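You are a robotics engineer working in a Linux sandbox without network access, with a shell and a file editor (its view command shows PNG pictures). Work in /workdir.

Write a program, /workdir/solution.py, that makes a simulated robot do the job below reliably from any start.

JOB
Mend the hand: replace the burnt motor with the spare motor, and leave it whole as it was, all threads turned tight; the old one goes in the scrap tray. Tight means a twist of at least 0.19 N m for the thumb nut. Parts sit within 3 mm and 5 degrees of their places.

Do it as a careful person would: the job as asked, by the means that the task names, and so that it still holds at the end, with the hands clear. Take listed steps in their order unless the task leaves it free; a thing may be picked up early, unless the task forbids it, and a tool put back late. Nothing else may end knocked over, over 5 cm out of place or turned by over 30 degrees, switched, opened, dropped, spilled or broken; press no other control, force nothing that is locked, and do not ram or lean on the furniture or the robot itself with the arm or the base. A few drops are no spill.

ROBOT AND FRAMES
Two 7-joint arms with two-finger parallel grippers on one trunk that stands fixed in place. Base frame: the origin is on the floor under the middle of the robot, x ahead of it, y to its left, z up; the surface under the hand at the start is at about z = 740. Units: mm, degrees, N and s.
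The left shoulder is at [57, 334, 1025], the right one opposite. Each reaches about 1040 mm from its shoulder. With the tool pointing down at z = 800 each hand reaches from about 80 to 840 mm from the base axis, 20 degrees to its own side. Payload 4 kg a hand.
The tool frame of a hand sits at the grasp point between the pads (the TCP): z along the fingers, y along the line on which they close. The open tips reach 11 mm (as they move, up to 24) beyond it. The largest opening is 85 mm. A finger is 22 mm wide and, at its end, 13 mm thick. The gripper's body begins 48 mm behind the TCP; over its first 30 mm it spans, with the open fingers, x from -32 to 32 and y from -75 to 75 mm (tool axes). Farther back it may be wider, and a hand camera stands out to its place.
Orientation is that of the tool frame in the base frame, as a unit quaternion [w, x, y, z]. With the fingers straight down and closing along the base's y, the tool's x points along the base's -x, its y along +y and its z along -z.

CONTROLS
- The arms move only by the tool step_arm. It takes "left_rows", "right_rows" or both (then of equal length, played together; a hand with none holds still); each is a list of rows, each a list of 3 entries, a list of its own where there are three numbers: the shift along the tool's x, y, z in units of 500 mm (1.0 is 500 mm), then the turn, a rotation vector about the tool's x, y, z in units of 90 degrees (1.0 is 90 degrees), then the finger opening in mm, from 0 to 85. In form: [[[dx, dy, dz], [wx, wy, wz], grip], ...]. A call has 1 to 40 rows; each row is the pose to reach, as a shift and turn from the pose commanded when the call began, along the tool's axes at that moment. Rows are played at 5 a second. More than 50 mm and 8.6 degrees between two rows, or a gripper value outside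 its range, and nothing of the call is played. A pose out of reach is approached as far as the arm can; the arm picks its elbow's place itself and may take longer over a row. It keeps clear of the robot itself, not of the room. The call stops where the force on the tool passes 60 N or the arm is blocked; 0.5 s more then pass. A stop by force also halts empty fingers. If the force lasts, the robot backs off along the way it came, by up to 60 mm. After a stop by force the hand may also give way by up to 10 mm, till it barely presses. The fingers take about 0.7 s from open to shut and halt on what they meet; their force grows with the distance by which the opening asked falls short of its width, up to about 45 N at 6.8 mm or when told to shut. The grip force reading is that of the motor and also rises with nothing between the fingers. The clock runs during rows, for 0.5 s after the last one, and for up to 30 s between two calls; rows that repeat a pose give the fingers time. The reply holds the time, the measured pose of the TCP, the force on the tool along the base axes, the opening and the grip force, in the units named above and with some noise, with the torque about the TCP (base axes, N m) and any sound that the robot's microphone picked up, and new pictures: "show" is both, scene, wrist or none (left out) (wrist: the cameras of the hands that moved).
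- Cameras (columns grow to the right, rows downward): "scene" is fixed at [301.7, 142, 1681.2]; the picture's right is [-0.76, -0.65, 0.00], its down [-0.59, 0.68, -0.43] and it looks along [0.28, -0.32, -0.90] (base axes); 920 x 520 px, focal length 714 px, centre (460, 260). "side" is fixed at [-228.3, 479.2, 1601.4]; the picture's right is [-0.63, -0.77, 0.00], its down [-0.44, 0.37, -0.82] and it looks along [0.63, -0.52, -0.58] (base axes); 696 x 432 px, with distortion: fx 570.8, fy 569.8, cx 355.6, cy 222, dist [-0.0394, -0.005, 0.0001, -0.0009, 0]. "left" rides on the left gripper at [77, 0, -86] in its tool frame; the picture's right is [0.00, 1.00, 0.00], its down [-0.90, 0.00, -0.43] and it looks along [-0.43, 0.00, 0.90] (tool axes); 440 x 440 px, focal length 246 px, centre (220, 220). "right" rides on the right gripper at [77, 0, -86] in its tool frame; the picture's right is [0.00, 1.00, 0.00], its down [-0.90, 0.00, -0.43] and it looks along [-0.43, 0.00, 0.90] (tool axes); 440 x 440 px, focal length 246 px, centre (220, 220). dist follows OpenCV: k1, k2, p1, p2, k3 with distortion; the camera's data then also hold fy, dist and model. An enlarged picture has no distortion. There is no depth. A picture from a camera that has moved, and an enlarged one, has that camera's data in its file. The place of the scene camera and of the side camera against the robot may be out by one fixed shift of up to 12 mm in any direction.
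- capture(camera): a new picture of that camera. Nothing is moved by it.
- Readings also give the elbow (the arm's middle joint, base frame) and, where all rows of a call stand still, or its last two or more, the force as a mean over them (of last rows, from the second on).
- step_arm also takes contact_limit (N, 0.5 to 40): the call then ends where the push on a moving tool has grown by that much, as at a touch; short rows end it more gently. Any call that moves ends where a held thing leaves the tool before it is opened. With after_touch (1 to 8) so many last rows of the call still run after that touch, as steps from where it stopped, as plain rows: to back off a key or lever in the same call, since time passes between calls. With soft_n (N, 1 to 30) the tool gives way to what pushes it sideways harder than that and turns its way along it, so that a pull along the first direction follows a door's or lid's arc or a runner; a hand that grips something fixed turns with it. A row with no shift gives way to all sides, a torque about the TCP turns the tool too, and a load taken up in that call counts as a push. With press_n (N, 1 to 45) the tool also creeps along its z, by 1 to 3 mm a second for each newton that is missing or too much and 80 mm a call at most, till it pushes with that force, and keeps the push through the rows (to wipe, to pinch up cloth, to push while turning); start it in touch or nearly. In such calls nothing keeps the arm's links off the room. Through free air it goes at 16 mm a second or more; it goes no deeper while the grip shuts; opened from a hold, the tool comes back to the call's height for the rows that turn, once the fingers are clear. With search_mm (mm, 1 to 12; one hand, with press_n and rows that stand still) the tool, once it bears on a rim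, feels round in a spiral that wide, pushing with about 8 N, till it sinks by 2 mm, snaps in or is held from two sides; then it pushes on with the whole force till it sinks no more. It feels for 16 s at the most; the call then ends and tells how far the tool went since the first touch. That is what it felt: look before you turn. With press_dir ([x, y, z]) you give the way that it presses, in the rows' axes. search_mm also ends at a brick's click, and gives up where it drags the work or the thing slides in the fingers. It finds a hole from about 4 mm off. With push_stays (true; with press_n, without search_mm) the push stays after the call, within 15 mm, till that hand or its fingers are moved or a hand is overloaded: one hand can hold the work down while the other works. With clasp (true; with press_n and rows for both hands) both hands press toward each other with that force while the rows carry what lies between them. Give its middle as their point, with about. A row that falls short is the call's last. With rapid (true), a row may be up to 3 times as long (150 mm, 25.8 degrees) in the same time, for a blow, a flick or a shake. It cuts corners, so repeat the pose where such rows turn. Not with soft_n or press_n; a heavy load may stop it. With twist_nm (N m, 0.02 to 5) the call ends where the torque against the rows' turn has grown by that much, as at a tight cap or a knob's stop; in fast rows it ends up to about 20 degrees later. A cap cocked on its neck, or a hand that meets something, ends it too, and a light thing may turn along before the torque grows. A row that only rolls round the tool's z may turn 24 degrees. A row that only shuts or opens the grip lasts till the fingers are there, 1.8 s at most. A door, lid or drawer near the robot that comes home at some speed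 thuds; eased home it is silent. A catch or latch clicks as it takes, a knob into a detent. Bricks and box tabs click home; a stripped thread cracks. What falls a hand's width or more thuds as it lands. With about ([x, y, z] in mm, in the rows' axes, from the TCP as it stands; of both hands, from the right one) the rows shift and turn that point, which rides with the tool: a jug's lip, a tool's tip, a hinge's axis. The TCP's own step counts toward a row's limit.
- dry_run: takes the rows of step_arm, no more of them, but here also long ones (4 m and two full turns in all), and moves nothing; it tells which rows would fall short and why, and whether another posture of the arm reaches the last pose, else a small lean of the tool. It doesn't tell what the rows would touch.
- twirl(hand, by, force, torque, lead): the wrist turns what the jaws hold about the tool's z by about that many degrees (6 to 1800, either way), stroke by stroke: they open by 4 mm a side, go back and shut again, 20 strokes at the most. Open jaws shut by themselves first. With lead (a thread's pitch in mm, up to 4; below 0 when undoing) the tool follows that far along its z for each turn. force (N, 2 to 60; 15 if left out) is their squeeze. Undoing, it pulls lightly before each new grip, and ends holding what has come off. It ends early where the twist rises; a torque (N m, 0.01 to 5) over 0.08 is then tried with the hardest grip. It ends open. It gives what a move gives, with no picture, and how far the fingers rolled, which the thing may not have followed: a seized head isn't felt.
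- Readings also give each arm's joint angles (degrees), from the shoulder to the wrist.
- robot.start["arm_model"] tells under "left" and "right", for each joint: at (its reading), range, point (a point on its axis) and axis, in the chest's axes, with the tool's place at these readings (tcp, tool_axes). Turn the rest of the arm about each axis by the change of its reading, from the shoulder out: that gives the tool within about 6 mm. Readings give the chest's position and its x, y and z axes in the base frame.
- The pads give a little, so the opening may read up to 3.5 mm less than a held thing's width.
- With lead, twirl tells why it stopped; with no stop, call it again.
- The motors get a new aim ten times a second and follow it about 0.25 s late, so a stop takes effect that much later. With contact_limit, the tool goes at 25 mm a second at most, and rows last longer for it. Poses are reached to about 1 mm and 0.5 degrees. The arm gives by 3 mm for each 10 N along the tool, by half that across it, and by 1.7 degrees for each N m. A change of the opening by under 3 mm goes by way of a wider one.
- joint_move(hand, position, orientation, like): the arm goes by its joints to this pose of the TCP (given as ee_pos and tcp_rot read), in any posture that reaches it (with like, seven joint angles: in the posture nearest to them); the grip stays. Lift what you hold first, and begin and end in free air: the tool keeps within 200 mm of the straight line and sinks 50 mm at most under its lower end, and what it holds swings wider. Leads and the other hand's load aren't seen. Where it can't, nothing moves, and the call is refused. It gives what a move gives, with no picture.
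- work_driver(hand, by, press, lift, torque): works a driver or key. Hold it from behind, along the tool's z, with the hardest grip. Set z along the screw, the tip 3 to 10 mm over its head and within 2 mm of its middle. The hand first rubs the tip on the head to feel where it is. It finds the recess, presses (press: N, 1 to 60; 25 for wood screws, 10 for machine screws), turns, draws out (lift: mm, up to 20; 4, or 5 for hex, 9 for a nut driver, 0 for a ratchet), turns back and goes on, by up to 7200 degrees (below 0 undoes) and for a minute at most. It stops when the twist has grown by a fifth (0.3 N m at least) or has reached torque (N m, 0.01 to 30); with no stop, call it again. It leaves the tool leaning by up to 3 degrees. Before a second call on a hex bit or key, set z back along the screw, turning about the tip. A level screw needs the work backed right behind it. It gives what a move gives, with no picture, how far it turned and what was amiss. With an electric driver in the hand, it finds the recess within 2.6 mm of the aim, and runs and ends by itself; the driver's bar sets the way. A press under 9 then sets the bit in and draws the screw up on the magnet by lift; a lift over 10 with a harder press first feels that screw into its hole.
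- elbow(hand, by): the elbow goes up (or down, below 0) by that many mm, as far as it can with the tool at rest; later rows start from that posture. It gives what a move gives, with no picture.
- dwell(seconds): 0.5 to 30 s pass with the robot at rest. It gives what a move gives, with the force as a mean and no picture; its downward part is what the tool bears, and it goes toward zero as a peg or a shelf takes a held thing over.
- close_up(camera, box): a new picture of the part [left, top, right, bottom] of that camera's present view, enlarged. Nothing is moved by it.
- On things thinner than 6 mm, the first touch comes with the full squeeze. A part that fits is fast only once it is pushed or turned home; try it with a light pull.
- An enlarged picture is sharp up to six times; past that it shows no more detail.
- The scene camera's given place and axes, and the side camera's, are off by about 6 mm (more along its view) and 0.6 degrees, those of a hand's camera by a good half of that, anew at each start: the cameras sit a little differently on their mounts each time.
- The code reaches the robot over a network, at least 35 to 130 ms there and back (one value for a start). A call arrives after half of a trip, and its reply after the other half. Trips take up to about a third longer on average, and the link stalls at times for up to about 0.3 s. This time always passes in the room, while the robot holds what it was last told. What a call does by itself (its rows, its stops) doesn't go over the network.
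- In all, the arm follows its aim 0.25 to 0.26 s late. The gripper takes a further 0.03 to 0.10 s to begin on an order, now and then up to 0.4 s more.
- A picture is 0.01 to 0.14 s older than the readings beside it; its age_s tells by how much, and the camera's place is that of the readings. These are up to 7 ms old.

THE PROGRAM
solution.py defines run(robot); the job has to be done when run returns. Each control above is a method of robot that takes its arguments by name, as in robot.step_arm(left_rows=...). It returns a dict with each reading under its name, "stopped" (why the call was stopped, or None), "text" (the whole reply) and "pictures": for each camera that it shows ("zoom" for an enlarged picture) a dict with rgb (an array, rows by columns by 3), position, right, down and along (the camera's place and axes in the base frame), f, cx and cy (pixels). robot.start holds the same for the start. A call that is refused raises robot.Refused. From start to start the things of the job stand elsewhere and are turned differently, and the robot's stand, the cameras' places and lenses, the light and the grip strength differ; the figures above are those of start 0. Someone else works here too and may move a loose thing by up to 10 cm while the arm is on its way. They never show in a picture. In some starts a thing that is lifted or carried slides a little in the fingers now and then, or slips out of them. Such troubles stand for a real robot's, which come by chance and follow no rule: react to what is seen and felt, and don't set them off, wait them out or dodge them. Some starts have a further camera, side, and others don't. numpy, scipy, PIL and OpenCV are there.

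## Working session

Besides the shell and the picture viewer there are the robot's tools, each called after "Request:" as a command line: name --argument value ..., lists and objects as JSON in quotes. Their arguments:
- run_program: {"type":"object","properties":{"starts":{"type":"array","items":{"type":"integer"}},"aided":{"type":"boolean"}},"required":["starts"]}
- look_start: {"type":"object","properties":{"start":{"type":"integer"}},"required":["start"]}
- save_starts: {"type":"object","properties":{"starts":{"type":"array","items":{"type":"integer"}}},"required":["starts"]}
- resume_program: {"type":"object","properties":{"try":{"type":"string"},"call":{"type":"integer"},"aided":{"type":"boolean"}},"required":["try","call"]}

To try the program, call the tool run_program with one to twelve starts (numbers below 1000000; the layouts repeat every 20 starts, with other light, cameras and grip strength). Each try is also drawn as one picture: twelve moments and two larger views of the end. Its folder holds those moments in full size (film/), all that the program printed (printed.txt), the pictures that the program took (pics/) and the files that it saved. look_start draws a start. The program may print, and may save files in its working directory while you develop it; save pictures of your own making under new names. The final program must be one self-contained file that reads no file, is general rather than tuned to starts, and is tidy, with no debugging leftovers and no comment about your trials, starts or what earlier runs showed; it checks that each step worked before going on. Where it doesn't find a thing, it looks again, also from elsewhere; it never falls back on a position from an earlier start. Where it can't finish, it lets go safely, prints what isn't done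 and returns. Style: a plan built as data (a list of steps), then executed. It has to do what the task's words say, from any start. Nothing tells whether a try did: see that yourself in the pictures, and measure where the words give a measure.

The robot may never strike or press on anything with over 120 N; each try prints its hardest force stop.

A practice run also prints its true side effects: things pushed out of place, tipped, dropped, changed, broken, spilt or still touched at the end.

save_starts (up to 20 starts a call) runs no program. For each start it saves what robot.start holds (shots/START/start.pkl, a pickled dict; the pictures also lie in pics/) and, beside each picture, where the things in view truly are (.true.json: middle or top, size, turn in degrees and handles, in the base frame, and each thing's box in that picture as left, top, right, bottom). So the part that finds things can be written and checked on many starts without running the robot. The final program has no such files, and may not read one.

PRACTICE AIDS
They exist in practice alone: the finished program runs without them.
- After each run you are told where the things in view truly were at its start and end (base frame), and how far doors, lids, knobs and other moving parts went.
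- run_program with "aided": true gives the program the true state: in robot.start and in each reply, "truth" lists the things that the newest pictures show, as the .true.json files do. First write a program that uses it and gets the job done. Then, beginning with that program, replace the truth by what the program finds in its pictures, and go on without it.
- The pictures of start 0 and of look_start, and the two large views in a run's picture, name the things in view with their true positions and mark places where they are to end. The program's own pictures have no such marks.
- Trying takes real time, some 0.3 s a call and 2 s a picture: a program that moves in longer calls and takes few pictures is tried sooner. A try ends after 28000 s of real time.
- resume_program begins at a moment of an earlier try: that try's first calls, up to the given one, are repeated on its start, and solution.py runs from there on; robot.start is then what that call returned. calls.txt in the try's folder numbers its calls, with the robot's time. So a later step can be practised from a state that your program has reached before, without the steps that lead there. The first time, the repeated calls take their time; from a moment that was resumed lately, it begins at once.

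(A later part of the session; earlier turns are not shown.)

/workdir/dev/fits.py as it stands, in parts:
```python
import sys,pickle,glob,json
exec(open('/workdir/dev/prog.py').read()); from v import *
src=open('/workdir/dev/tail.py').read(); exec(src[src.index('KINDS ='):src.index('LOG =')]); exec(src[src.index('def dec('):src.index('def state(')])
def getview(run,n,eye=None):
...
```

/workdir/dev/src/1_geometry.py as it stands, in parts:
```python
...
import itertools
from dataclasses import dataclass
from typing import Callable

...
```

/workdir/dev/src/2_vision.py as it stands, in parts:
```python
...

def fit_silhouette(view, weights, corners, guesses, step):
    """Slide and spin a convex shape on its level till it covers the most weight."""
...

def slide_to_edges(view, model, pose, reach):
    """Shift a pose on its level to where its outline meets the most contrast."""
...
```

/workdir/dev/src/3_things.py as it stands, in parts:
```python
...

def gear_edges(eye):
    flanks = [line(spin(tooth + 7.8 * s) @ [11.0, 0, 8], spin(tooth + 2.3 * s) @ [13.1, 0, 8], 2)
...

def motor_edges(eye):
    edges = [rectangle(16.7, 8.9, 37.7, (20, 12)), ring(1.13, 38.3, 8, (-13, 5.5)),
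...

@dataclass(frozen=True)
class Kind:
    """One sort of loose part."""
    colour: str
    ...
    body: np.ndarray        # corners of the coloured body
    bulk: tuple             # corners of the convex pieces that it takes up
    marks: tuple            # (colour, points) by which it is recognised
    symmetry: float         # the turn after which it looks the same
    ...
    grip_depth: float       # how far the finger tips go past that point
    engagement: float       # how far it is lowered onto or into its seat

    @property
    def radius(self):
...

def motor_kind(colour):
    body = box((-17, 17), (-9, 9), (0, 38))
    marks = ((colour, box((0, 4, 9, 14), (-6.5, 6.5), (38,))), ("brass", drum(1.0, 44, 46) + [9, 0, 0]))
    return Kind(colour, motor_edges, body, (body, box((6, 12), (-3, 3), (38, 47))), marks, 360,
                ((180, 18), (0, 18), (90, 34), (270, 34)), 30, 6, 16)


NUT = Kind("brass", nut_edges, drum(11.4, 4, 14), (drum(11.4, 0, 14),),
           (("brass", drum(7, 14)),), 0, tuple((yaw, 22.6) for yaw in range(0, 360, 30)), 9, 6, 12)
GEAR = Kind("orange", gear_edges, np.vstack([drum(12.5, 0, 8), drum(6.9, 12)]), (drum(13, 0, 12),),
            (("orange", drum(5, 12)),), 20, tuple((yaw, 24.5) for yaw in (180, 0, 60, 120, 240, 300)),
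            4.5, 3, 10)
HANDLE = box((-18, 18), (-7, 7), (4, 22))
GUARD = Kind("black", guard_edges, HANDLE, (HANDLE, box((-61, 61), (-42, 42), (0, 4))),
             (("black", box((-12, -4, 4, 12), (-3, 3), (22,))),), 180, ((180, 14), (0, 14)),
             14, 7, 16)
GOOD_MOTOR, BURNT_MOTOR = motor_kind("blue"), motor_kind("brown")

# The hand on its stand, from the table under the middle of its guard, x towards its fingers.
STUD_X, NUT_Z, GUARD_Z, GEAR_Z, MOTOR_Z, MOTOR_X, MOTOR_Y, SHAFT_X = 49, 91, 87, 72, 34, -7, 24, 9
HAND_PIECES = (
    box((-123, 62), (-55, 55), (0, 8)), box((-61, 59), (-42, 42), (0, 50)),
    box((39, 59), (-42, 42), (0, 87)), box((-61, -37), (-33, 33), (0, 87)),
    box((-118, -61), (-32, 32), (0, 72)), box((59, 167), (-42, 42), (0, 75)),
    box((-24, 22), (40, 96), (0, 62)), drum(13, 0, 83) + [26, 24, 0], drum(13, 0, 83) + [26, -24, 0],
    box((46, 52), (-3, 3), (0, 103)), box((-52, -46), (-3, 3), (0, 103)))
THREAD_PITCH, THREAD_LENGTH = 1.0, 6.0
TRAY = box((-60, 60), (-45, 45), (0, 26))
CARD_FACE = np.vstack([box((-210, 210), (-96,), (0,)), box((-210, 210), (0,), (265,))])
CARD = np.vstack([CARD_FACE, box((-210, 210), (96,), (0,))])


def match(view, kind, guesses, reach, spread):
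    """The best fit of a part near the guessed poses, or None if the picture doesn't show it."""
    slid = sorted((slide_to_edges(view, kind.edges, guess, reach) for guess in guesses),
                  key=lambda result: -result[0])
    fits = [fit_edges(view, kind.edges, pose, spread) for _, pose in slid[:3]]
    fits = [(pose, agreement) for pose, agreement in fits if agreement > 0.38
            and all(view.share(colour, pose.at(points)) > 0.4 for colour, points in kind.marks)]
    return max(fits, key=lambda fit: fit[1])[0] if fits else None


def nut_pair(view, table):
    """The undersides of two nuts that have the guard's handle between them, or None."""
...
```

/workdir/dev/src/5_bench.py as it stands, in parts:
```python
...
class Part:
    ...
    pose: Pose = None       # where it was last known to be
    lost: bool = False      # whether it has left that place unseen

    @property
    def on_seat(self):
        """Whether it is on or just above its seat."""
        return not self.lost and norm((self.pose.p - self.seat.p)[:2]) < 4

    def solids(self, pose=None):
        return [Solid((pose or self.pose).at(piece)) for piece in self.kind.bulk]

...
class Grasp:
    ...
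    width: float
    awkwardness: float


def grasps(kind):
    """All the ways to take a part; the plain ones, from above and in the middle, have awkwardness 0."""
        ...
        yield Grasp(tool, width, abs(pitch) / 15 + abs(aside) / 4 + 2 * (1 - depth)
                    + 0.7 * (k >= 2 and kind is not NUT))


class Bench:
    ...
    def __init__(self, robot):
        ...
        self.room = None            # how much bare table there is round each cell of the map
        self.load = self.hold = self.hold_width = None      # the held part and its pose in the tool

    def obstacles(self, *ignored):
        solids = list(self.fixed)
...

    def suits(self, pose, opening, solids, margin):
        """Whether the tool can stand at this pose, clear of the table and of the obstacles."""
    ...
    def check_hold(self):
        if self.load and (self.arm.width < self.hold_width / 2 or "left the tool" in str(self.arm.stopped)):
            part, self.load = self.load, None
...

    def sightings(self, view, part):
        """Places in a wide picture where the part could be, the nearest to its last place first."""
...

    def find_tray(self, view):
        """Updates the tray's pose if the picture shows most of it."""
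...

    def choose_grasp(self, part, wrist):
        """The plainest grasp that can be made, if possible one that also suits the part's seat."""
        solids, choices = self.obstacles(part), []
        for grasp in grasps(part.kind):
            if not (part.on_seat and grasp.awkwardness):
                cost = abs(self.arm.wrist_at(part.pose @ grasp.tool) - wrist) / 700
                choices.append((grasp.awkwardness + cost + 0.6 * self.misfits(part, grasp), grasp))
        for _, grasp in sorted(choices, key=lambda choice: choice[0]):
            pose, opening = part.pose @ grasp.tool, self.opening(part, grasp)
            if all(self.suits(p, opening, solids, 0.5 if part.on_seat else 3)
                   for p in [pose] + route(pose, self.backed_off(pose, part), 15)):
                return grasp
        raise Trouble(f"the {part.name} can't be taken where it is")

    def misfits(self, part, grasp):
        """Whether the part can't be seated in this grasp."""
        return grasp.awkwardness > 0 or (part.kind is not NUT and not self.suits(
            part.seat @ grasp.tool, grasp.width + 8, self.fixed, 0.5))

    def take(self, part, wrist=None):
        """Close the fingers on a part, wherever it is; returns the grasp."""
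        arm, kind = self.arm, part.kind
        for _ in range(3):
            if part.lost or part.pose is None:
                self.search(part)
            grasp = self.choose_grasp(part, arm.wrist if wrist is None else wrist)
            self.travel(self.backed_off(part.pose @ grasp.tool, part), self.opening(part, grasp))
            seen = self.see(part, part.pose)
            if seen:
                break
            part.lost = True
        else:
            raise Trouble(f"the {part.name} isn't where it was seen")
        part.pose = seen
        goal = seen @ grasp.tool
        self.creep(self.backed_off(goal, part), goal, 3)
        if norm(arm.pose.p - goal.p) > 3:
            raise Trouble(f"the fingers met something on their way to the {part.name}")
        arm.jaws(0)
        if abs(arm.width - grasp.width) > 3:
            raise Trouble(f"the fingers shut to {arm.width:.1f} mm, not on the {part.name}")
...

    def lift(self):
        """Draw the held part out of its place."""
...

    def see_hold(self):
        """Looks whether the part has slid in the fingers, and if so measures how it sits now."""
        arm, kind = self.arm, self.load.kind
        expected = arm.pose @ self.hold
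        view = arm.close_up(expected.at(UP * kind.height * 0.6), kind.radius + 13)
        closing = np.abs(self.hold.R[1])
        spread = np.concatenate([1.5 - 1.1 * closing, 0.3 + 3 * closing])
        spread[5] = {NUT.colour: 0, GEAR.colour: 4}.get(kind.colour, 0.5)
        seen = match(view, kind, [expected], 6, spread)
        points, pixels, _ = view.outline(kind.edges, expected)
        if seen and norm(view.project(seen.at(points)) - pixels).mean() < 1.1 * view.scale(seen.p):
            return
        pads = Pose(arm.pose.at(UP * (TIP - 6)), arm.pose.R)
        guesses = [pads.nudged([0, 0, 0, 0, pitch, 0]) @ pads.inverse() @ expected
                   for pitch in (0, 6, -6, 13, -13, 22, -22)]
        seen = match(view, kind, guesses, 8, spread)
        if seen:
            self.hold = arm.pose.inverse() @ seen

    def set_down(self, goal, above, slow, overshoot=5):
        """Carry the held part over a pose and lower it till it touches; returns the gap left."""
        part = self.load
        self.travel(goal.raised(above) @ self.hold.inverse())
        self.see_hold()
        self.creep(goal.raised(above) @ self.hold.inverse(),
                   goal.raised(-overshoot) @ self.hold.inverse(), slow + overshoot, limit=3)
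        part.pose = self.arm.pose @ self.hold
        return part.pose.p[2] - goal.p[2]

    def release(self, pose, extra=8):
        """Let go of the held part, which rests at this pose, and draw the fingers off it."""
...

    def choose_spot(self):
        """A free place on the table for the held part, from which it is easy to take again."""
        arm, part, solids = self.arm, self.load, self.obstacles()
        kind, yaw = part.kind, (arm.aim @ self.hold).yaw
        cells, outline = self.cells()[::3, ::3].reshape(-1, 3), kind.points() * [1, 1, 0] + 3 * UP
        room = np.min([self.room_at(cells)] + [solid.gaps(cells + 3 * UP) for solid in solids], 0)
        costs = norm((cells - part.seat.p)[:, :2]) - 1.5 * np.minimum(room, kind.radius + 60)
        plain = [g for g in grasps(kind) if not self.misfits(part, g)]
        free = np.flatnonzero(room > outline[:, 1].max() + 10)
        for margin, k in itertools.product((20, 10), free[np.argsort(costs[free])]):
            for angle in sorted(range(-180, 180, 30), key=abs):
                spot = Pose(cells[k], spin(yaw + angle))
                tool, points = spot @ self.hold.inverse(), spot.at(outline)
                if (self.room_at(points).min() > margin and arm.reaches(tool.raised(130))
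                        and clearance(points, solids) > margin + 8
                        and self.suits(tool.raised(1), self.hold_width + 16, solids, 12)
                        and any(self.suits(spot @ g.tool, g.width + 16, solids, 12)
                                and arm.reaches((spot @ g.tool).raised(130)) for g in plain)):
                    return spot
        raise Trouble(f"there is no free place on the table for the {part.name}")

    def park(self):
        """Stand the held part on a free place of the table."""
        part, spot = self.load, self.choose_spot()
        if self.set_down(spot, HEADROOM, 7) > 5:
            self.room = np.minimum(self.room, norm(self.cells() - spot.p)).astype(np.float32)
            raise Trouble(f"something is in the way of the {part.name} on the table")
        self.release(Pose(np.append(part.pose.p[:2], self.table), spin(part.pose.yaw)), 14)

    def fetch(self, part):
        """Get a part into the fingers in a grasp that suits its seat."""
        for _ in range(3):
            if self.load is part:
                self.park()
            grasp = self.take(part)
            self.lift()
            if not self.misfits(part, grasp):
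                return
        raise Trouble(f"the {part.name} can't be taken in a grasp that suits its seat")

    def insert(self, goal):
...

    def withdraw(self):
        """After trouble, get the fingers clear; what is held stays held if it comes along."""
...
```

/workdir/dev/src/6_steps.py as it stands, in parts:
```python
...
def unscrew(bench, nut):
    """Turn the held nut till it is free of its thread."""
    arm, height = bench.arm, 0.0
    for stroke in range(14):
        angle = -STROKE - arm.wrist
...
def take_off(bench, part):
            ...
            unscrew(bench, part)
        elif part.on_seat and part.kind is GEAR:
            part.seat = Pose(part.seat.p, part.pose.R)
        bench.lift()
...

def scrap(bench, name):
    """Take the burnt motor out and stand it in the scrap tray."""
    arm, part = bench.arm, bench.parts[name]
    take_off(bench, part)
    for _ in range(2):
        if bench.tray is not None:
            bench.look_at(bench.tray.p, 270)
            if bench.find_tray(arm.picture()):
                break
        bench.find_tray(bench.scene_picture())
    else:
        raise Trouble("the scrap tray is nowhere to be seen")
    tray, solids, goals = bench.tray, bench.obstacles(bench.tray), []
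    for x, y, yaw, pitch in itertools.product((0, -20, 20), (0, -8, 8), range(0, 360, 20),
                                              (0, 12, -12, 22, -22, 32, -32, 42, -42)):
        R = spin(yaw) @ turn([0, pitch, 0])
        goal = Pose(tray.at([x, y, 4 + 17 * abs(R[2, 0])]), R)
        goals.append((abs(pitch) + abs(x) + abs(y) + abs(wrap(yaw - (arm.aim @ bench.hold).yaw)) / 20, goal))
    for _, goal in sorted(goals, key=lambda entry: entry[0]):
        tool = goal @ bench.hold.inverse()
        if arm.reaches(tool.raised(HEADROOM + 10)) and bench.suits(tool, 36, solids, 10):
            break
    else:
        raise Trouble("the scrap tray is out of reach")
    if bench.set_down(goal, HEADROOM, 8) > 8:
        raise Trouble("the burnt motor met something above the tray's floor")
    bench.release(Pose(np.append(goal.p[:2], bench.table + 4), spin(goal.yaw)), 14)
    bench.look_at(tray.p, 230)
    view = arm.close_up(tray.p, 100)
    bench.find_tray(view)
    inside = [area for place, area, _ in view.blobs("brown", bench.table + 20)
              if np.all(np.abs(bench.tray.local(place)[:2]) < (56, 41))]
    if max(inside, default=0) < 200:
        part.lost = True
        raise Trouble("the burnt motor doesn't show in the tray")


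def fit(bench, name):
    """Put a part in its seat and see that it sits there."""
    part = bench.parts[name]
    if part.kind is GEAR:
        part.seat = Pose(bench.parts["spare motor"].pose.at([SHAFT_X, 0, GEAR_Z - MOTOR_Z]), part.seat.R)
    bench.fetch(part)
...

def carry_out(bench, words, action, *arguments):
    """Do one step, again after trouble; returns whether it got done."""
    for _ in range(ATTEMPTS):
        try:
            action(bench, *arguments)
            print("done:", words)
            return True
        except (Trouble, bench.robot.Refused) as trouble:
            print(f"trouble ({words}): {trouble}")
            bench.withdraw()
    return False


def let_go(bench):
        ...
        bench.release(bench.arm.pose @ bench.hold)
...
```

```bash
cd /workdir/dev && cp -r src src_bak1 && cat > /tmp/e.py <<'P'
import sys; sys.path.insert(0,'/workdir/dev')
from ed import *
sub('1_geometry.py','from dataclasses import dataclass\n','from dataclasses import dataclass, replace\n')

between('2_vision.py','def fit_silhouette(','def slide_to_edges(','''def fit_silhouette(view, weights, corners, guesses, step, rise=0):
    """Slide and spin a convex shape till it covers the most weight; with rise, also lift it."""
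    weights = weights.astype(np.float32)
    steps = [step, step, 15.0] + [rise] * bool(rise)

    def moved(guess, x):
        nearer = unit(view.eye.p - guess.p) * x[3:].sum()
        return Pose(guess.p + [x[0], x[1], 0] + nearer, spin(x[2]) @ guess.R)

    def loss(x, guess):
        pixels = np.clip(view.project(moved(guess, x).at(corners)), -2000, 2000)
        cover = np.zeros(weights.shape, np.uint8)
        cv2.fillConvexPoly(cover, cv2.convexHull((pixels * 16).astype(np.int32)), 1, shift=4)
        return -cv2.mean(weights, cover)[0] * cv2.countNonZero(cover)

    start = np.zeros(len(steps))
    options = dict(initial_simplex=np.vstack([start, np.diag(steps)]), xatol=0.3, fatol=3, maxfev=150)
    fits = [(minimize(loss, start, args=(guess,), method="Nelder-Mead", options=options), guess)
            for guess in guesses]
    best, guess = min(fits, key=lambda fit: fit[0].fun)
    return moved(guess, best.x), -best.fun / max(1, np.sum(weights > 0))


''')

between('3_things.py','def gear_edges(','def motor_edges(','''def inverted_nut_edges(eye):
    return np.vstack([ring(11.3, 10, 60), ring(7.4, 14, 40), ring(3.4, 14, 24),
                      near_side(ring(11.4, 0, 60), eye)])


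def teeth(height):
    return np.vstack([line(spin(tooth + 7.8 * s) @ [11.0, 0, height],
                           spin(tooth + 2.3 * s) @ [13.1, 0, height], 2)
                      for tooth in range(0, 360, 20) for s in (1, -1)])


def gear_edges(eye):
    return np.vstack([ring(6.9, 12, 40), ring(3.3, 12, 24), teeth(8)])


def inverted_gear_edges(eye):
    return np.vstack([ring(3.3, 12, 24), teeth(12)])


''')
sub('3_things.py','@dataclass(frozen=True)\nclass Kind:\n    """One sort of loose part."""','''def hull_edges(pieces):
    """An edge model of convex pieces: their outlines and the creases that face the camera."""
    edges, normals, solids = [], [], [Solid(piece) for piece in pieces]
    for piece in pieces:
        hull = ConvexHull(piece)
        for (face, k), other in np.ndenumerate(hull.neighbors):
            pair = hull.equations[[face, other], :3]
            if face < other and pair[0] @ pair[1] < 0.99:
                start, end = piece[np.delete(hull.simplices[face], k)]
                edges.append(line(start, end, int(norm(end - start) / 2) + 1))
                normals += [pair] * len(edges[-1])
    edges, normals = np.vstack(edges), np.array(normals)
    crease = np.sum(normals[:, 0] * normals[:, 1], axis=1) < 0.5

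    def model(eye):
        towards = unit(eye - edges[:, :3])
        facing = np.sum(np.sum(normals * towards[:, None], axis=2) > 0, axis=1)
        rays = edges[:, :3] + np.arange(1, 30, 2)[:, None, None] * towards
        hidden = np.any([solid.gaps(rays).min(0) < -0.1 for solid in solids], axis=0)
        return edges[((facing == 1) | (facing == 2) & crease) & ~hidden]

    return model


@dataclass(frozen=True)
class Kind:
    """One sort of loose part, in one of the postures in which it can rest."""''',
'''    bulk: tuple             # corners of the convex pieces that it takes up
''','''    bulk: tuple             # corners of the convex pieces that it is made of, the main one first
''',
'''    engagement: float       # how far it is lowered onto or into its seat
''','''    engagement: float       # how far it is lowered onto or into its seat
    righted: tuple = None   # if toppled: what a quarter turn makes of it, and that kind's frame
''')
between('3_things.py','def motor_kind(','# The hand on its stand','''def motor_kind(colour):
    body, shaft = box((-17, 17), (-9, 9), (0, 38)), drum(2.5, 38, 47) + [9, 0, 0]
    marks = ((colour, box((0, 4, 9, 14), (-6.5, 6.5), (38,))), ("brass", drum(1, 44, 46) + [9, 0, 0]))
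    return Kind(colour, motor_edges, body, (body, shaft), marks, 360,
                ((180, 18), (0, 18), (90, 34), (270, 34)), 30, 6, 16)


def toppled(kind, yaw=0):
    """The kind after a fall by a quarter turn, with what was its top towards +x."""
    R = turn([0, 90, 0]) @ spin(yaw)
    x, y, _ = R @ kind.bulk[0].mean(0)
    frame = Pose([-x, -y, -(np.vstack(kind.bulk) @ R[2]).min()], R)
    bulk = tuple(frame.at(piece) for piece in kind.bulk)
    middle, width = bulk[0].mean(0), np.ptp(bulk[0][:, 1])
    marks = [(kind.colour, (bulk[0] + middle) / 2)]
    marks += [(colour, frame.at(points)) for colour, points in kind.marks[1:]]
    return Kind(kind.colour, hull_edges(bulk), frame.at(kind.body), bulk, tuple(marks), 360,
                ((180, width), (0, width)), middle[2] + 1, 5, 0, (kind, frame))


def disc_postures(kind, inverted_edges):
    edgewise = toppled(kind)
    return [kind, edgewise,
            replace(toppled(edgewise), edges=inverted_edges, symmetry=kind.symmetry, grips=kind.grips)]


NUT_PIECES = (drum(11.4, 4, 14), drum(7.4, 0, 4))
NUT = Kind("brass", nut_edges, np.vstack(NUT_PIECES), NUT_PIECES, (("brass", drum(7, 14)),), 0,
           tuple((yaw, 22.6) for yaw in range(0, 360, 30)), 9, 6, 12)
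GEAR_PIECES = (drum(12.7, 0, 8), drum(6.9, 8, 12))
GEAR = Kind("orange", gear_edges, np.vstack(GEAR_PIECES), GEAR_PIECES, (("orange", drum(5, 12)),), 20,
            tuple((yaw, 24.5) for yaw in (180, 0, 60, 120, 240, 300)), 4.5, 3, 10)
HANDLE = box((-18, 18), (-7, 7), (4, 22))
GUARD = Kind("black", guard_edges, HANDLE, (HANDLE, box((-61, 61), (-42, 42), (0, 4))),
             (("black", box((-12, -4, 4, 12), (-3, 3), (22,))),), 180, ((180, 14), (0, 14)), 14, 7, 16)
GOOD_MOTOR, BURNT_MOTOR = motor_kind("blue"), motor_kind("brown")
POSTURES = {kinds[0].colour: kinds for kinds in (
    disc_postures(NUT, inverted_nut_edges), disc_postures(GEAR, inverted_gear_edges), [GUARD],
    *([motor] + [toppled(motor, yaw) for yaw in (0, 90, 180, 270)] for motor in (GOOD_MOTOR, BURNT_MOTOR)))}

''')
sub('3_things.py','''TRAY = box((-60, 60), (-45, 45), (0, 26))
''','''TRAY = box((-60, 60), (-45, 45), (0, 26))
TRAY_PIECES = [box((-60, 60), (-45, 45), (0, 4))] + [wall for s in (1, -1) for wall in (
    box((-60, 60), (41 * s, 45 * s), (0, 26)), box((56 * s, 60 * s), (-45, 45), (0, 26)))]
''',
'def nut_pair(','''def recognise(view, colour, mask, level, perched):
    """(kind, pose) for each posture in which a part could give this patch, the likeliest first.

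    The part rests on that level or, if perched, somewhere near it and perhaps askew.
    """
    pixel, fits = np.argwhere(mask).mean(0)[::-1], []
    for kind in POSTURES[colour]:
        x, y, _ = view.ground(pixel, level + kind.body[:, 2].mean())
        guesses = [Pose([x, y, level], spin(a)) for a in ((0, 60, 120) if kind.symmetry > 90 else (0,))]
        pose, _ = fit_silhouette(view, 1.6 * mask - 0.6, kind.body, guesses, 4, 30 * perched)
        spins = {0: (0,), 20: range(0, 20, 4)}.get(
            kind.symmetry, [a + b for a in range(0, kind.symmetry, 180) for b in (-6, -3, 0, 3, 6)])
        pose = match(view, kind, [pose.spun(a) for a in spins], 4, leeway(kind, perched))
        if pose:
            pose, agreement = fit_edges(view, kind.edges, pose, leeway(kind, perched))
            edges = len(view.outline(kind.edges, pose)[0])
            fits.append(((agreement - 0.35) * np.sqrt(edges), kind, pose))
    return [(kind, pose) for _, kind, pose in sorted(fits, key=lambda fit: -fit[0])]


def leeway(kind, perched):
    """How far a resting part's three shifts and three turns may be from what is expected."""
    return ((3, 3, 6, 5, 5) if perched else (3, 3, 0.3, 0, 0)) + (5 * bool(kind.symmetry),)


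def nut_pair(''')

f='5_bench.py'
sub(f,'''    lost: bool = False      # whether it has left that place unseen
''','''    lost: bool = False      # whether it has left that place unseen
    perched: bool = False   # whether it has come to rest on something other than the table
''',
'''        return not self.lost and norm((self.pose.p - self.seat.p)[:2]) < 4
''','''        return not (self.lost or self.kind.righted) and norm((self.pose.p - self.seat.p)[:2]) < 4
''',
'''    awkwardness: float

''','''    awkwardness: float
    turned: Pose = None     # if it serves to right a toppled part: the righted frame in the tool

''',
'''                    + 0.7 * (k >= 2 and kind is not NUT))
''','''                    + 0.7 * (k >= 2 and kind is not NUT) + 2 * bool(kind.righted))
    if kind.righted:
        yield from turning_grasps(kind)


def turning_grasps(kind):
    """Slanted grasps whose finger tips just clear the table both before and after a quarter turn."""
    far_side = np.vstack(kind.bulk)[:, 0].min()
    for R in (down(0, 58), down(0, 52), down(180, -32), down(180, -38)):
        tips = np.array([far_side + 1.2 - 11 * R[2, 2], 0, 1.2 - 11 * R[0, 2]])
        tool = Pose(tips - TIP * R[:, 2], R)
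        if (tips - kind.bulk[0].mean(0)) @ R[:, 2] > 0:
            for yaw in range(0, 360, 20 if kind.symmetry < 360 else 360):
                yield Grasp(Pose(R=spin(yaw)) @ tool, kind.grips[0][1], 0, tool.inverse() @ kind.righted[1])
''',
'''        self.load = self.hold = self.hold_width = None      # the held part and its pose in the tool
''','''        self.load = self.hold = self.hold_width = None      # the held part and its pose in the tool
        self.missed = []            # tool poses at which a grasp has failed
''')
between(f,'    def obstacles(','    def suits(','''    def obstacles(self, ignored=None):
        solids = self.fixed + [Solid(self.tray.at(piece)) for piece in TRAY_PIECES if self.tray]
        for part in self.parts.values():
            if part.pose and not part.lost and part is not ignored and part is not self.load:
                solids += part.solids()
        return solids

''')
sub(f,'self.arm.width < self.hold_width / 2 or','self.arm.width < self.hold_width - 3 or',
'''    def solids(self, pose=None):
        return [Solid((pose or self.pose).at(piece))''','''    def solids(self):
        return [Solid(self.pose.at(piece))''')
between(f,'    def sightings(','    def find_tray(','''    def landing(self, eye, point, part):
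        """Where the line of sight through a point first meets the table or an obstacle."""
        ray = np.linspace(eye, eye + (point - eye) * (eye[2] - self.table) / (eye[2] - point[2]), 400)
        inside = np.any([solid.gaps(ray) < 0 for solid in self.obstacles(part)], axis=0)
        return ray[np.argmax(inside) if inside.any() else -1]

    def sightings(self, view, part):
        """Places in a wide picture where the part could be, the nearest to its last place first."""
        kind, places = POSTURES[part.kind.colour][0], []
        footprint = np.ptp(kind.body[:, 0]) * np.ptp(kind.body[:, 1])
        twins = [p.pose.at(p.kind.body.mean(0)) for p in self.parts.values()
                 if p is not part and p.kind.colour == kind.colour and p.pose and not p.lost]
        for place, area, _ in view.blobs(kind.colour, self.table + kind.body[:, 2].mean()):
            ray = np.linspace(place, view.eye.p, 200)
            if (0.3 * footprint < area < 6 * footprint and norm(place - self.hand.p) < 520
                    and (self.card is None or self.card.gaps(ray).min() > 0)
                    and all(norm(ray - twin).min() > 18 for twin in twins)):
                places.append(max(place, self.landing(view.eye.p, place, part), key=lambda p: p[2]))
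        last = (part.pose or self.hand).p
        return sorted(places, key=lambda place: norm((place - last)[:2]))

    def inspect(self, part, place):
        """Look closely at a place; if the part rests there, notes how and returns True."""
        colour, solids = part.kind.colour, self.obstacles(part)
        self.look_at(place, 200)
        view = self.arm.close_up(place, POSTURES[colour][0].radius + 40)
        blobs = [blob for blob in view.blobs(colour, place[2]) if blob[1] > 80]
        twins = [p for p in self.parts.values() if p is not part and p.pose and not p.lost]
        for middle, _, mask in sorted(blobs, key=lambda blob: norm(blob[0] - place))[:2]:
            fits = [(kind, pose, False) for kind, pose in recognise(view, colour, mask, self.table, False)
                    if clearance(pose.at(2 * UP), solids) > 0]
            level = self.landing(view.eye.p, middle, part)[2]
            if not fits and level > self.table + 1:
                fits = [(kind, pose, True) for kind, pose in recognise(view, colour, mask, level, True)
                        if all(norm(pose.p - twin.pose.p) > 12 or twin.kind.colour != colour for twin in twins)]
            if fits:
                part.kind, part.pose, part.perched = fits[0]
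                return True
        return False

    def on_its_seat(self, part):
        """Looks whether a part that was lost near its seat has dropped onto it."""
        part.kind, part.perched = POSTURES[part.kind.colour][0], part.kind.colour == NUT.colour
        self.look_at(part.seat.at(UP * part.kind.height), 170)
        seen = self.see(part, part.seat.raised(THREAD_LENGTH if part.kind is NUT else 0))
        if seen and norm((seen.p - part.seat.p)[:2]) < 3:
            part.pose = Pose(seen.p, spin(seen.yaw))
            return True
        return False

    def search(self, part):
        """Look for a part where it last was, then all over the bench."""
        def views():
            if part.pose:
                self.look_at(np.append(part.pose.p[:2], self.table + 30), 260)
                yield self.arm.picture()
            yield self.scene_picture()
            yield from self.lookouts(self.hand.p, (30, 150, 270))

        near_seat = part.pose and norm((part.pose.p - part.seat.p)[:2]) < 30
        if not (near_seat and self.on_its_seat(part) or any(
                self.inspect(part, place) for view in views() for place in self.sightings(view, part)[:3])):
            raise Trouble(f"the {part.name} is nowhere to be seen")
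        part.lost = False

''')
between(f,'    def choose_grasp(','    def lift(','''    def choose_grasp(self, part, wrist):
        """The plainest grasp that can be made, if possible one that also suits the part's seat."""
        solids, choices = self.obstacles(part), []
        for grasp in grasps(part.kind):
            if not (part.on_seat and grasp.awkwardness or part.perched and grasp.turned):
                pose = part.pose @ grasp.tool
                misses = sum(norm(pose.p - m.p) + norm(rotvec(pose.R.T @ m.R)) / 4 < 6 for m in self.missed)
                cost = abs(self.arm.wrist_at(pose) - wrist) / 700 + 0.6 * self.misfits(part, grasp)
                choices.append((grasp.awkwardness + cost + 2 * misses, grasp))
        for margin in (0.5,) if part.on_seat else (3, 0, -4) if part.perched else (3, 0):
            for _, grasp in sorted(choices, key=lambda choice: choice[0]):
                pose, opening = part.pose @ grasp.tool, self.opening(part, grasp)
                if all(self.suits(p, opening, solids, margin)
                       for p in [pose] + route(pose, self.backed_off(pose, part), 15)):
                    return grasp
        part.lost = True
        raise Trouble(f"the {part.name} can't be taken where it is")

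    def misfits(self, part, grasp):
        """Whether the part can be neither seated nor righted in this grasp."""
        return grasp.awkwardness > 0 or not (grasp.turned or part.kind is NUT or self.suits(
            part.seat @ grasp.tool, grasp.width + 8, self.fixed, 0.5))

    def take(self, part, wrist=None):
        """Close the fingers on a part, wherever it is; returns the grasp."""
        arm = self.arm
        for _ in range(3):
            if part.lost or part.pose is None:
                self.search(part)
            grasp = self.choose_grasp(part, arm.wrist if wrist is None else wrist)
            self.travel(self.backed_off(part.pose @ grasp.tool, part), self.opening(part, grasp))
            seen = self.see(part, part.pose)
            if seen:
                break
            self.missed.append(part.pose @ grasp.tool)
            part.lost = True
        else:
            raise Trouble(f"the {part.name} isn't where it was seen")
        part.pose = seen
        goal = seen @ grasp.tool
        self.creep(self.backed_off(goal, part), goal, 3)
        if norm(arm.pose.p - goal.p) > 3:
            self.missed.append(goal)
            raise Trouble(f"the fingers met something on their way to the {part.name}")
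        arm.jaws(0)
        if abs(arm.width - grasp.width) > 3:
            raise Trouble(f"the fingers shut to {arm.width:.1f} mm, not on the {part.name}")
        self.load, self.hold_width = part, arm.width
        self.hold = grasp.turned or Pose(arm.pose.local(seen.p) * [1, 0, 1], grasp.tool.R.T)
        if grasp.turned:
            part.kind, part.pose = part.kind.righted[0], arm.pose @ self.hold
        return grasp

    def see(self, part, expected):
        """The exact pose of a resting part that is within a few mm of the expected one, or None."""
        kind = part.kind
        view = self.arm.close_up(expected.at(UP * kind.height / 2), kind.radius + 12)
        spins = (0, -4, 4, -8, 8) if kind.symmetry else (0,)
        return match(view, kind, [expected.spun(a) for a in spins], 6, leeway(kind, part.perched))

''')
between(f,'    def see_hold(','    def choose_spot(','''    def see_hold(self):
        """Looks whether the part has slid in the fingers, and if so measures how it sits now."""
        arm, kind = self.arm, self.load.kind
        expected = arm.pose @ self.hold
        view = arm.close_up(expected.at(UP * kind.height * 0.6), kind.radius + 13)
        spread = np.append(1.5 - 1.1 * np.abs(self.hold.R[1]), [0, 0, 4 * (kind is GEAR)])
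        seen = match(view, kind, [expected], 7, spread)
        points, pixels, _ = view.outline(kind.edges, expected)
        if seen and norm(view.project(seen.at(points)) - pixels).mean() > 1.1 * view.scale(seen.p):
            self.hold = arm.pose.inverse() @ seen

    def carry(self, goal):
        self.travel(goal @ self.hold.inverse())

    def lower(self, goal, above, slow, overshoot=5):
        """Lower the held part from above a pose till it touches; returns the gap left."""
        part = self.load
        self.creep(goal.raised(above) @ self.hold.inverse(),
                   goal.raised(-overshoot) @ self.hold.inverse(), slow + overshoot, limit=3)
        part.pose = self.arm.pose @ self.hold
        return part.pose.p[2] - goal.p[2]

    def release(self, pose, extra=8):
        """Let go of the held part, which rests at this pose, and draw the fingers off it."""
        arm, part = self.arm, self.load
        self.load, part.pose, part.perched = None, pose, False
        arm.jaws(min(85, self.hold_width + extra))
        arm.move(self.backed_off(arm.aim, part), step=5, contact_limit=8)

''')
between(f,'    def choose_spot(','    def withdraw(','''    def choose_spot(self):
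        """A free place on the table for the held part, from which it is easy to take again."""
        arm, part, solids = self.arm, self.load, self.obstacles()
        kind, opening = part.kind, self.hold_width + 16
        cells, outline = self.cells()[::3, ::3].reshape(-1, 3), kind.points() * [1, 1, 0] + 3 * UP
        room = np.min([self.room_at(cells)] + [solid.gaps(cells + 3 * UP) for solid in solids], 0)
        costs = norm((cells - part.seat.p)[:, :2]) - 1.5 * np.minimum(room, kind.radius + 60)
        free = np.flatnonzero(room > outline[:, 1].max() + 10)
        present = (arm.aim @ self.hold).R
        turns = sorted(map(spin, range(0, 360, 30)), key=lambda R: norm(rotvec(R.T @ present)))
        wanted = [grasp for grasp in grasps(kind) if not self.misfits(part, grasp)]

        def handy(tool, opening):
            return arm.reaches(tool.raised(130)) and self.suits(tool.raised(1), opening, solids, 12)

        for margin, k, R in itertools.product((20, 10, 9), free[np.argsort(costs[free])][:600], turns):
            spot = Pose(cells[k], R)
            points = spot.at(outline)
            if (self.room_at(points).min() > margin and handy(spot @ self.hold.inverse(), opening)
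                    and clearance(points, solids) > margin + 8
                    and (margin < 10 or any(handy(spot @ g.tool, g.width + 16) for g in wanted))):
                return spot
        raise Trouble(f"there is no free place on the table for the {part.name}")

    def park(self):
        """Stand the held part on a free place of the table."""
        part, spot = self.load, self.choose_spot()
        self.carry(spot.raised(HEADROOM))
        if self.lower(spot, HEADROOM, 7) > 11:
            self.room = np.minimum(self.room, norm(self.cells() - spot.p)).astype(np.float32)
            raise Trouble(f"something is in the way of the {part.name} on the table")
        self.release(Pose(np.append(part.pose.p[:2], self.table), spin(part.pose.yaw)), 14)

    def fetch(self, part):
        """Get a part into the fingers, upright and in a grasp that suits its seat."""
        for _ in range(6):
            if self.load is part:
                self.park()
            grasp = self.take(part)
            self.lift()
            if not (grasp.turned or part.perched or self.misfits(part, grasp)):
                return
        raise Trouble(f"the {part.name} can't be taken in a grasp that suits its seat")

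    def insert(self, goal):
        """Lower the held part onto or into its seat, feeling for it if it meets the rim."""
        arm, part = self.arm, self.load
        above = part.kind.engagement + 9 - (goal.p[2] - part.seat.p[2])
        for _ in range(3):
            self.carry(goal.raised(above))
            self.see_hold()
            gap = self.lower(goal, above, above, 3)
            if gap > 2.5:
                arm.play([arm.aim] * 2, press_n=6, search_mm=3, press_dir=list(-arm.aim.R[2]))
                self.check_hold()
                part.pose = arm.pose @ self.hold
                gap = part.pose.p[2] - goal.p[2]
            if abs(gap) < 2.5:
                return
            arm.move(arm.aim.raised(above - gap), step=4, contact_limit=15)
            self.check_hold()
        raise Trouble(f"the {part.name} doesn't go home")

''')

f='6_steps.py'
sub(f,'    arm, height = bench.arm, 0.0\n    for stroke','    arm, height = bench.arm, max(0.0, nut.pose.p[2] - nut.seat.p[2])\n    for stroke',
'''        elif part.on_seat and part.kind is GEAR:
''','''        elif part.on_seat and part.kind is GEAR and not part.perched:
''',
'    if part.kind is GEAR:\n        part.seat','    if name == "gear":\n        part.seat')
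between(f,'def scrap(','def fit(','''def scrap(bench, name):
    """Take the burnt motor out and set it down in the scrap tray."""
    arm, part = bench.arm, bench.parts[name]
    if part.lost and shows_in_tray(bench):
        return
    take_off(bench, part)
    look_at_tray(bench)
    solids, present, goals = bench.obstacles(), (arm.aim @ bench.hold).R, []
    for x, y, yaw, pitch in itertools.product((0, -20, 20), (0, -8, 8), range(0, 360, 20),
                                              (0, 12, -12, 22, -22, 32, -32, 42, -42)):
        R = spin(yaw) @ turn([0, pitch, 0])
        goal = Pose(bench.tray.at([x, y, 4 - (part.kind.body @ R[2]).min()]), R)
        goals.append((abs(pitch) + abs(x) + abs(y) + norm(rotvec(R.T @ present)) / 20, goal))
    for _, goal in sorted(goals, key=lambda entry: entry[0]):
        tool = goal @ bench.hold.inverse()
        if (arm.reaches(tool.raised(HEADROOM + 10))
                and bench.suits(tool.raised(8), bench.hold_width + 14, solids, 8)):
            break
    else:
        raise Trouble("the scrap tray is out of reach")
    bench.carry(goal.raised(HEADROOM))
    if bench.lower(goal, HEADROOM, 8) > 11:
        raise Trouble("the burnt motor met something above the tray's floor")
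    bench.release(Pose(np.append(goal.p[:2], bench.table + 4), spin(goal.yaw)), 14)
    if not shows_in_tray(bench):
        part.lost = True
        raise Trouble("the burnt motor doesn't show in the tray")


def look_at_tray(bench):
    """Bring the camera over the tray, wherever it stands now."""
    for _ in range(2):
        if bench.tray:
            bench.look_at(bench.tray.p, 270)
            if bench.find_tray(bench.arm.picture()):
                return
        bench.find_tray(bench.scene_picture())
    raise Trouble("the scrap tray is nowhere to be seen")


def shows_in_tray(bench):
    look_at_tray(bench)
    view = bench.arm.close_up(bench.tray.p, 90)
    return any(area > 200 and np.all(np.abs(bench.tray.local(place)[:2]) < (56, 41))
               for place, area, _ in view.blobs(BURNT_MOTOR.colour, bench.table + 20))


''')
between(f,'def carry_out(',None,'''def carry_out(bench, words, action, *arguments):
    """Do one step, again after trouble of any sort; returns whether it got done."""
    for _ in range(ATTEMPTS):
        try:
            action(bench, *arguments)
            print("done:", words)
            return True
        except Exception as trouble:
            print(f"trouble ({words}): {trouble}")
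            bench.withdraw()
    return False


def put_down(bench):
    if bench.load:
        bench.park()


def let_go(bench):
    """Leave nothing in the fingers, and the arm clear of the work."""
    if not carry_out(bench, "put down what is held", put_down) and bench.load:
        bench.arm.move(bench.arm.aim.raised(-200), step=3, contact_limit=3)
        bench.release(bench.arm.pose @ bench.hold)
    bench.withdraw()


def run(robot):
    bench = Bench(robot)
    for k, step in enumerate(PLAN):
        if not carry_out(bench, *step):
            let_go(bench)
            print("not done:", "; ".join(words for words, *_ in PLAN[k:]))
            return
    print("the hand is mended")
''')
P
python3 /tmp/e.py && python3 - <<'P'
s=open('/workdir/dev/tail.py').read()
s=s.replace("KINDS = dict(NUT=NUT, GEAR=GEAR, GUARD=GUARD, GOOD=GOOD_MOTOR, BURNT=BURNT_MOTOR)","KINDS = dict(NUT=NUT, GEAR=GEAR, GUARD=GUARD, GOOD=GOOD_MOTOR, BURNT=BURNT_MOTOR, **{c + str(i): k for c, ks in POSTURES.items() for i, k in enumerate(ks) if i})")
s=s.replace("log('   match', kind.colour,","log('   match', enc(kind)[1],")
s=s.replace("mid = r.at(UP * {'brass': 7, 'orange': 6, 'black': 11}.get(kind.colour, 24));","V = np.vstack(kind.bulk); mid = r.at((V.min(0) + V.max(0)) / 2);")
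s=s.replace("    log('>>>', *a)\n","    log('>>>', *a)\n    if sys.exc_info()[0] not in (None, Trouble): log(traceback.format_exc()); _print(traceback.format_exc()[-600:])\n")
s=s.replace("if k not in ('robot', 'arms', 'arm', 'views', 'load')","if k not in ('robot', 'arms', 'arm', 'views', 'load', 'room')")
open('/workdir/dev/tail.py','w').write(s)
P
./mk.sh && cat > t8.py <<'P'
# t8.py run:n:colour[:level] ... : recognise offline
import sys,time
from fits import *
ims=[]
for a in sys.argv[1:]:
    run,n,colour,*lv=a.split(':'); n=int(n); F=fits(run); f=[x for x in F if x[0]==n]
    v=getview(run,n,f[-1][6] if f else None); T=F[-1]
    table=pickle.load(open(f'/workdir/runs/{run}/dev.pkl','rb'))['states'][3]['state']['b']['table']
    mask=max(v.blobs(colour,table),key=lambda b:b[1] if np.abs(np.argwhere(b[2]).mean(0)-220).max()<150 else 0)[2]; t=time.time()
    r=recognise(v,colour,mask,table+(float(lv[0]) if lv else 0),bool(lv))
    print(a,'%.1fs'%(time.time()-t),[([k2 for k2,v2 in KINDS.items() if v2 is k][0],p.p.round(1).tolist(),round(p.yaw),round(p.lean),round(fit_edges(v,k.edges,p,leeway(k,bool(lv)))[1],2),len(v.outline(k.edges,p)[0])) for k,p in r])
    ims.append(show(v,*r[0]) if r else v.rgb.astype(np.uint8))
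grid(ims,min(len(ims),4 if len(ims)<9 else 6),'/tmp/a.png',440 if len(ims)<9 else 320)
P
python3 t8.py 015_start24:{130,132,141}:brass 015_start24:{201,207,211,219}:blue 015_start24:130:brass:30
```

```text
015_start24:130:brass 0.6s [('brass2', [343.4, -108.6, 739.3], 6, 0, 0.77, 124), ('NUT', [343.1, -109.4, 738.9], 7, 0, 0.69, 84), ('brass1', [343.4, -108.8, 739.0], -121, 0, 0.44, 104)]
015_start24:132:brass 0.6s [('brass2', [342.9, -109.0, 739.6], 9, 0, 0.8, 138), ('NUT', [341.9, -110.2, 738.9], 11, 0, 0.74, 98), ('brass1', [341.5, -110.5, 739.0], -139, 0, 0.58, 99)]
015_start24:141:brass 0.7s [('brass2', [377.2, 57.1, 739.4], 4, 0, 0.74, 138), ('NUT', [375.5, 56.6, 738.7], 4, 0, 0.78, 98), ('brass1', [375.1, 56.6, 738.9], -154, 0, 0.54, 99)]
015_start24:201:blue 1.6s [('blue1', [466.4, 375.2, 739.1], 29, 0, 0.66, 138), ('blue3', [467.4, 375.8, 738.8], 29, 0, 0.61, 137)]
015_start24:207:blue 1.5s [('blue3', [468.8, 376.5, 739.1], 29, 0, 0.78, 122), ('blue1', [468.8, 376.5, 739.1], 29, 0, 0.78, 116)]
015_start24:211:blue 1.8s [('blue1', [466.8, 376.7, 739.0], 29, 0, 0.61, 134), ('blue3', [466.7, 376.8, 738.9], 30, 0, 0.52, 134)]
015_start24:219:blue 1.9s [('blue1', [467.8, 374.7, 738.9], 28, 0, 0.66, 134), ('blue3', [467.2, 375.5, 738.8], 29, 0, 0.68, 134)]
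015_start24:130:brass:30 0.8s [('brass2', [343.7, -109.3, 741.5], 10, 3, 0.85, 124), ('NUT', [343.4, -109.7, 737.7], 20, 3, 0.8, 84), ('brass1', [342.6, -111.2, 745.8], -113, 4, 0.44, 103)]
```

View /tmp/a.png

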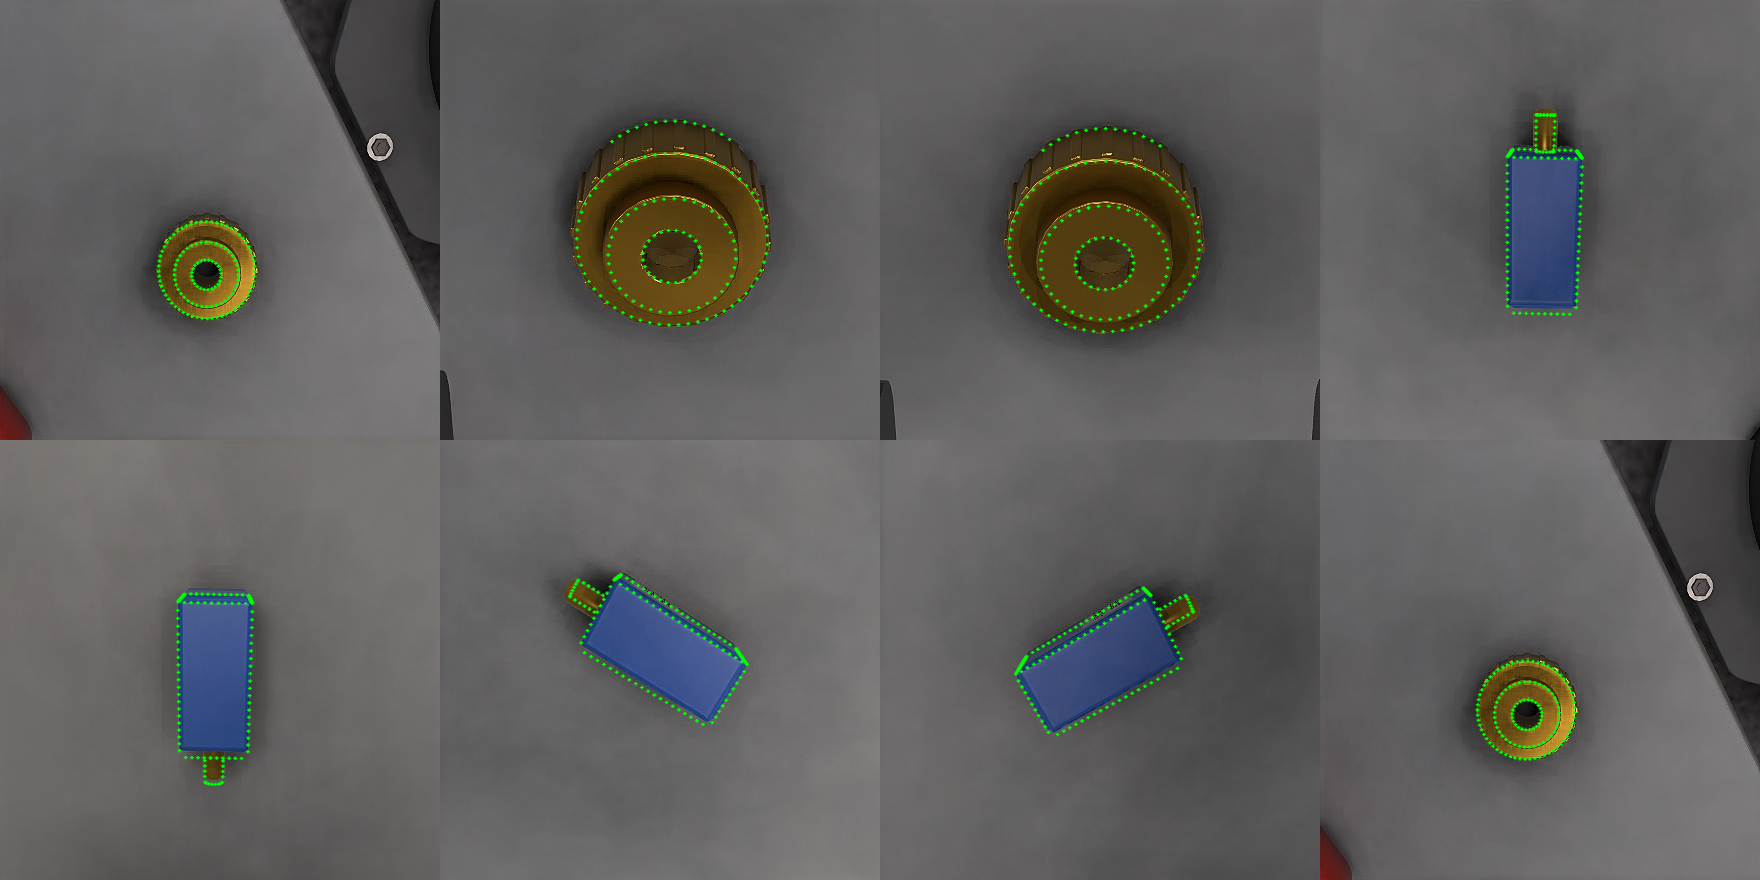

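```bash
cd /workdir/dev && sed -i 's/ring(7.4, 14, 40)/ring(7.7, 14, 40)/; s/drum(7.4, 0, 4)/drum(7.7, 0, 4)/' src/3_things.py && ./mk.sh && cat > t9.py <<'P'
# recognise on every stored picture of a part on the table
import sys,time
from fits import *
from multiprocessing import Pool
def one(run):
    out=[]; table=dec(pickle.load(open(f'/workdir/runs/{run}/dev.pkl','rb'))['states'][3]['state']['b']['table'])
    L={int(l.split()[0]):l for l in open(f'/workdir/runs/{run}/log.txt') if l.strip().endswith('close_up')}; seen=set()
    for n,k,g,reach,sp,r,e in fits(run):
        if r is None or abs(r.p[2]-table)>1.5 or k is GUARD or n in seen: continue
        seen.add(n); v=getview(run,n,e); bl=[b for b in v.blobs(k.colour,table+8) if b[1]>80]
        if not bl: out.append(f'{run}:{n} noblob'); continue
        mask=min(bl,key=lambda b:norm((b[0]-r.p)[:2]))[2]
        rr=recognise(v,k.colour,mask,table,False)
        out.append(f"{run[4:]}:{n}{'I' if 'inspect' in L[n] else ' '} "+' '.join('%s %.2f/%d'%([k2 for k2,v2 in KINDS.items() if v2 is kk][0],fit_edges(v,kk.edges,p,leeway(kk,False))[1],len(v.outline(kk.edges,p)[0])) for kk,p in rr))
    return out
res=sum(Pool(4).map(one,sys.argv[1:]),[])
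for l in sorted(res,key=lambda l:l.split()[1:2]):
    if len(l.split())!=3 or l.split()[1] not in ('NUT','GEAR','GOOD'): print(l)
print(len(res))
P
python3 t9.py 015_start{24,25,26,27,30,31,33,35}
```

```text
start24:170  GEAR 0.99/136 orange2 0.86/96 orange1 0.38/94
start25:161  GEAR 0.98/136 orange2 0.85/96 orange1 0.35/93
start25:209  GEAR 0.98/136 orange2 0.85/96 orange1 0.38/93
start26:161  GEAR 0.98/136 orange2 0.86/96 orange1 0.42/126
start26:198  GEAR 0.99/136 orange2 0.87/96 orange1 0.47/127
start27:161  GEAR 0.98/136 orange2 0.86/96 orange1 0.43/127
start27:195  GEAR 0.98/136 orange2 0.86/96 orange1 0.44/127
start30:189  GEAR 0.97/136 orange2 0.86/96 orange1 0.40/127
start30:235  GEAR 1.00/136 orange2 0.87/96 orange1 0.50/127
start31:172  GEAR 0.96/136 orange2 0.85/96
start31:206  GEAR 0.97/136 orange2 0.84/96 orange1 0.40/93
start33:161  GEAR 0.98/136 orange2 0.86/96 orange1 0.46/128
start33:198I GEAR 0.99/136 orange2 0.80/96 orange1 0.39/126
start33:200  GEAR 0.98/136 orange2 0.86/96 orange1 0.41/127
start35:162  GEAR 0.98/136 orange2 0.86/96 orange1 0.45/94
start35:197  GEAR 1.00/136 orange2 0.86/96 orange1 0.38/93
start24:190  GOOD 0.92/116 blue1 0.70/106
start26:181  GOOD 0.91/116 blue1 0.69/106
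start30:220  GOOD 0.92/116 blue1 0.78/106
start35:181  GOOD 0.87/116 blue1 0.65/106
start24:78  NUT 0.94/98 brass1 0.58/100
start25:82  NUT 0.90/99 brass1 0.53/100
start25:132  NUT 0.92/98 brass1 0.49/99
start25:238  NUT 0.87/99 brass1 0.51/100
start25:304  NUT 0.93/99 brass1 0.52/99
start26:82  NUT 0.92/97 brass1 0.54/100
start26:132  NUT 0.89/98 brass1 0.55/100
start26:228  NUT 0.84/97 brass1 0.63/100 brass2 0.41/137
start26:287  NUT 0.96/97 brass1 0.57/100
start27:82  NUT 0.86/99 brass1 0.56/100
start27:132  NUT 0.96/99 brass1 0.50/100
start27:225  NUT 0.90/99 brass1 0.58/100
start27:282  NUT 0.93/99 brass1 0.55/100 brass2 0.41/139
start30:83I NUT 0.89/84 brass2 0.40/124
start30:85  NUT 0.88/98 brass1 0.58/100
start30:94  NUT 0.83/98 brass1 0.55/100
start30:144  NUT 0.96/97 brass1 0.56/100
start30:282  NUT 0.89/98 brass1 0.52/100
start30:340  NUT 0.91/99 brass1 0.57/100 brass2 0.38/139
start31:81  NUT 0.84/99 brass1 0.61/100 brass2 0.44/139
start31:132I NUT 0.86/84 brass2 0.48/124 brass1 0.46/104
start31:134  NUT 0.82/104 brass1 0.48/95
start31:143  NUT 0.81/103 brass1 0.51/95
start31:248  NUT 0.86/99 brass1 0.54/99
start31:311  NUT 0.97/99 brass1 0.58/100 brass2 0.38/139
start33:82  NUT 0.91/99 brass1 0.56/100
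start33:132  NUT 0.76/99 brass1 0.56/100
start33:230  NUT 0.94/99 brass1 0.57/100
start33:294  NUT 0.94/99 brass1 0.58/100
start35:83  NUT 0.97/98 brass1 0.63/99
start35:133  NUT 0.97/99 brass1 0.55/100
start35:226  NUT 0.88/99 brass1 0.59/99 brass2 0.46/139
start35:285  NUT 0.75/99 brass1 0.61/100 brass2 0.39/138
start24:130I brass2 0.92/124 NUT 0.69/84 brass1 0.45/104
start24:132  brass2 0.88/138 NUT 0.74/98 brass1 0.57/100
start24:141  brass2 0.83/138 NUT 0.78/98 brass1 0.48/100
70
```

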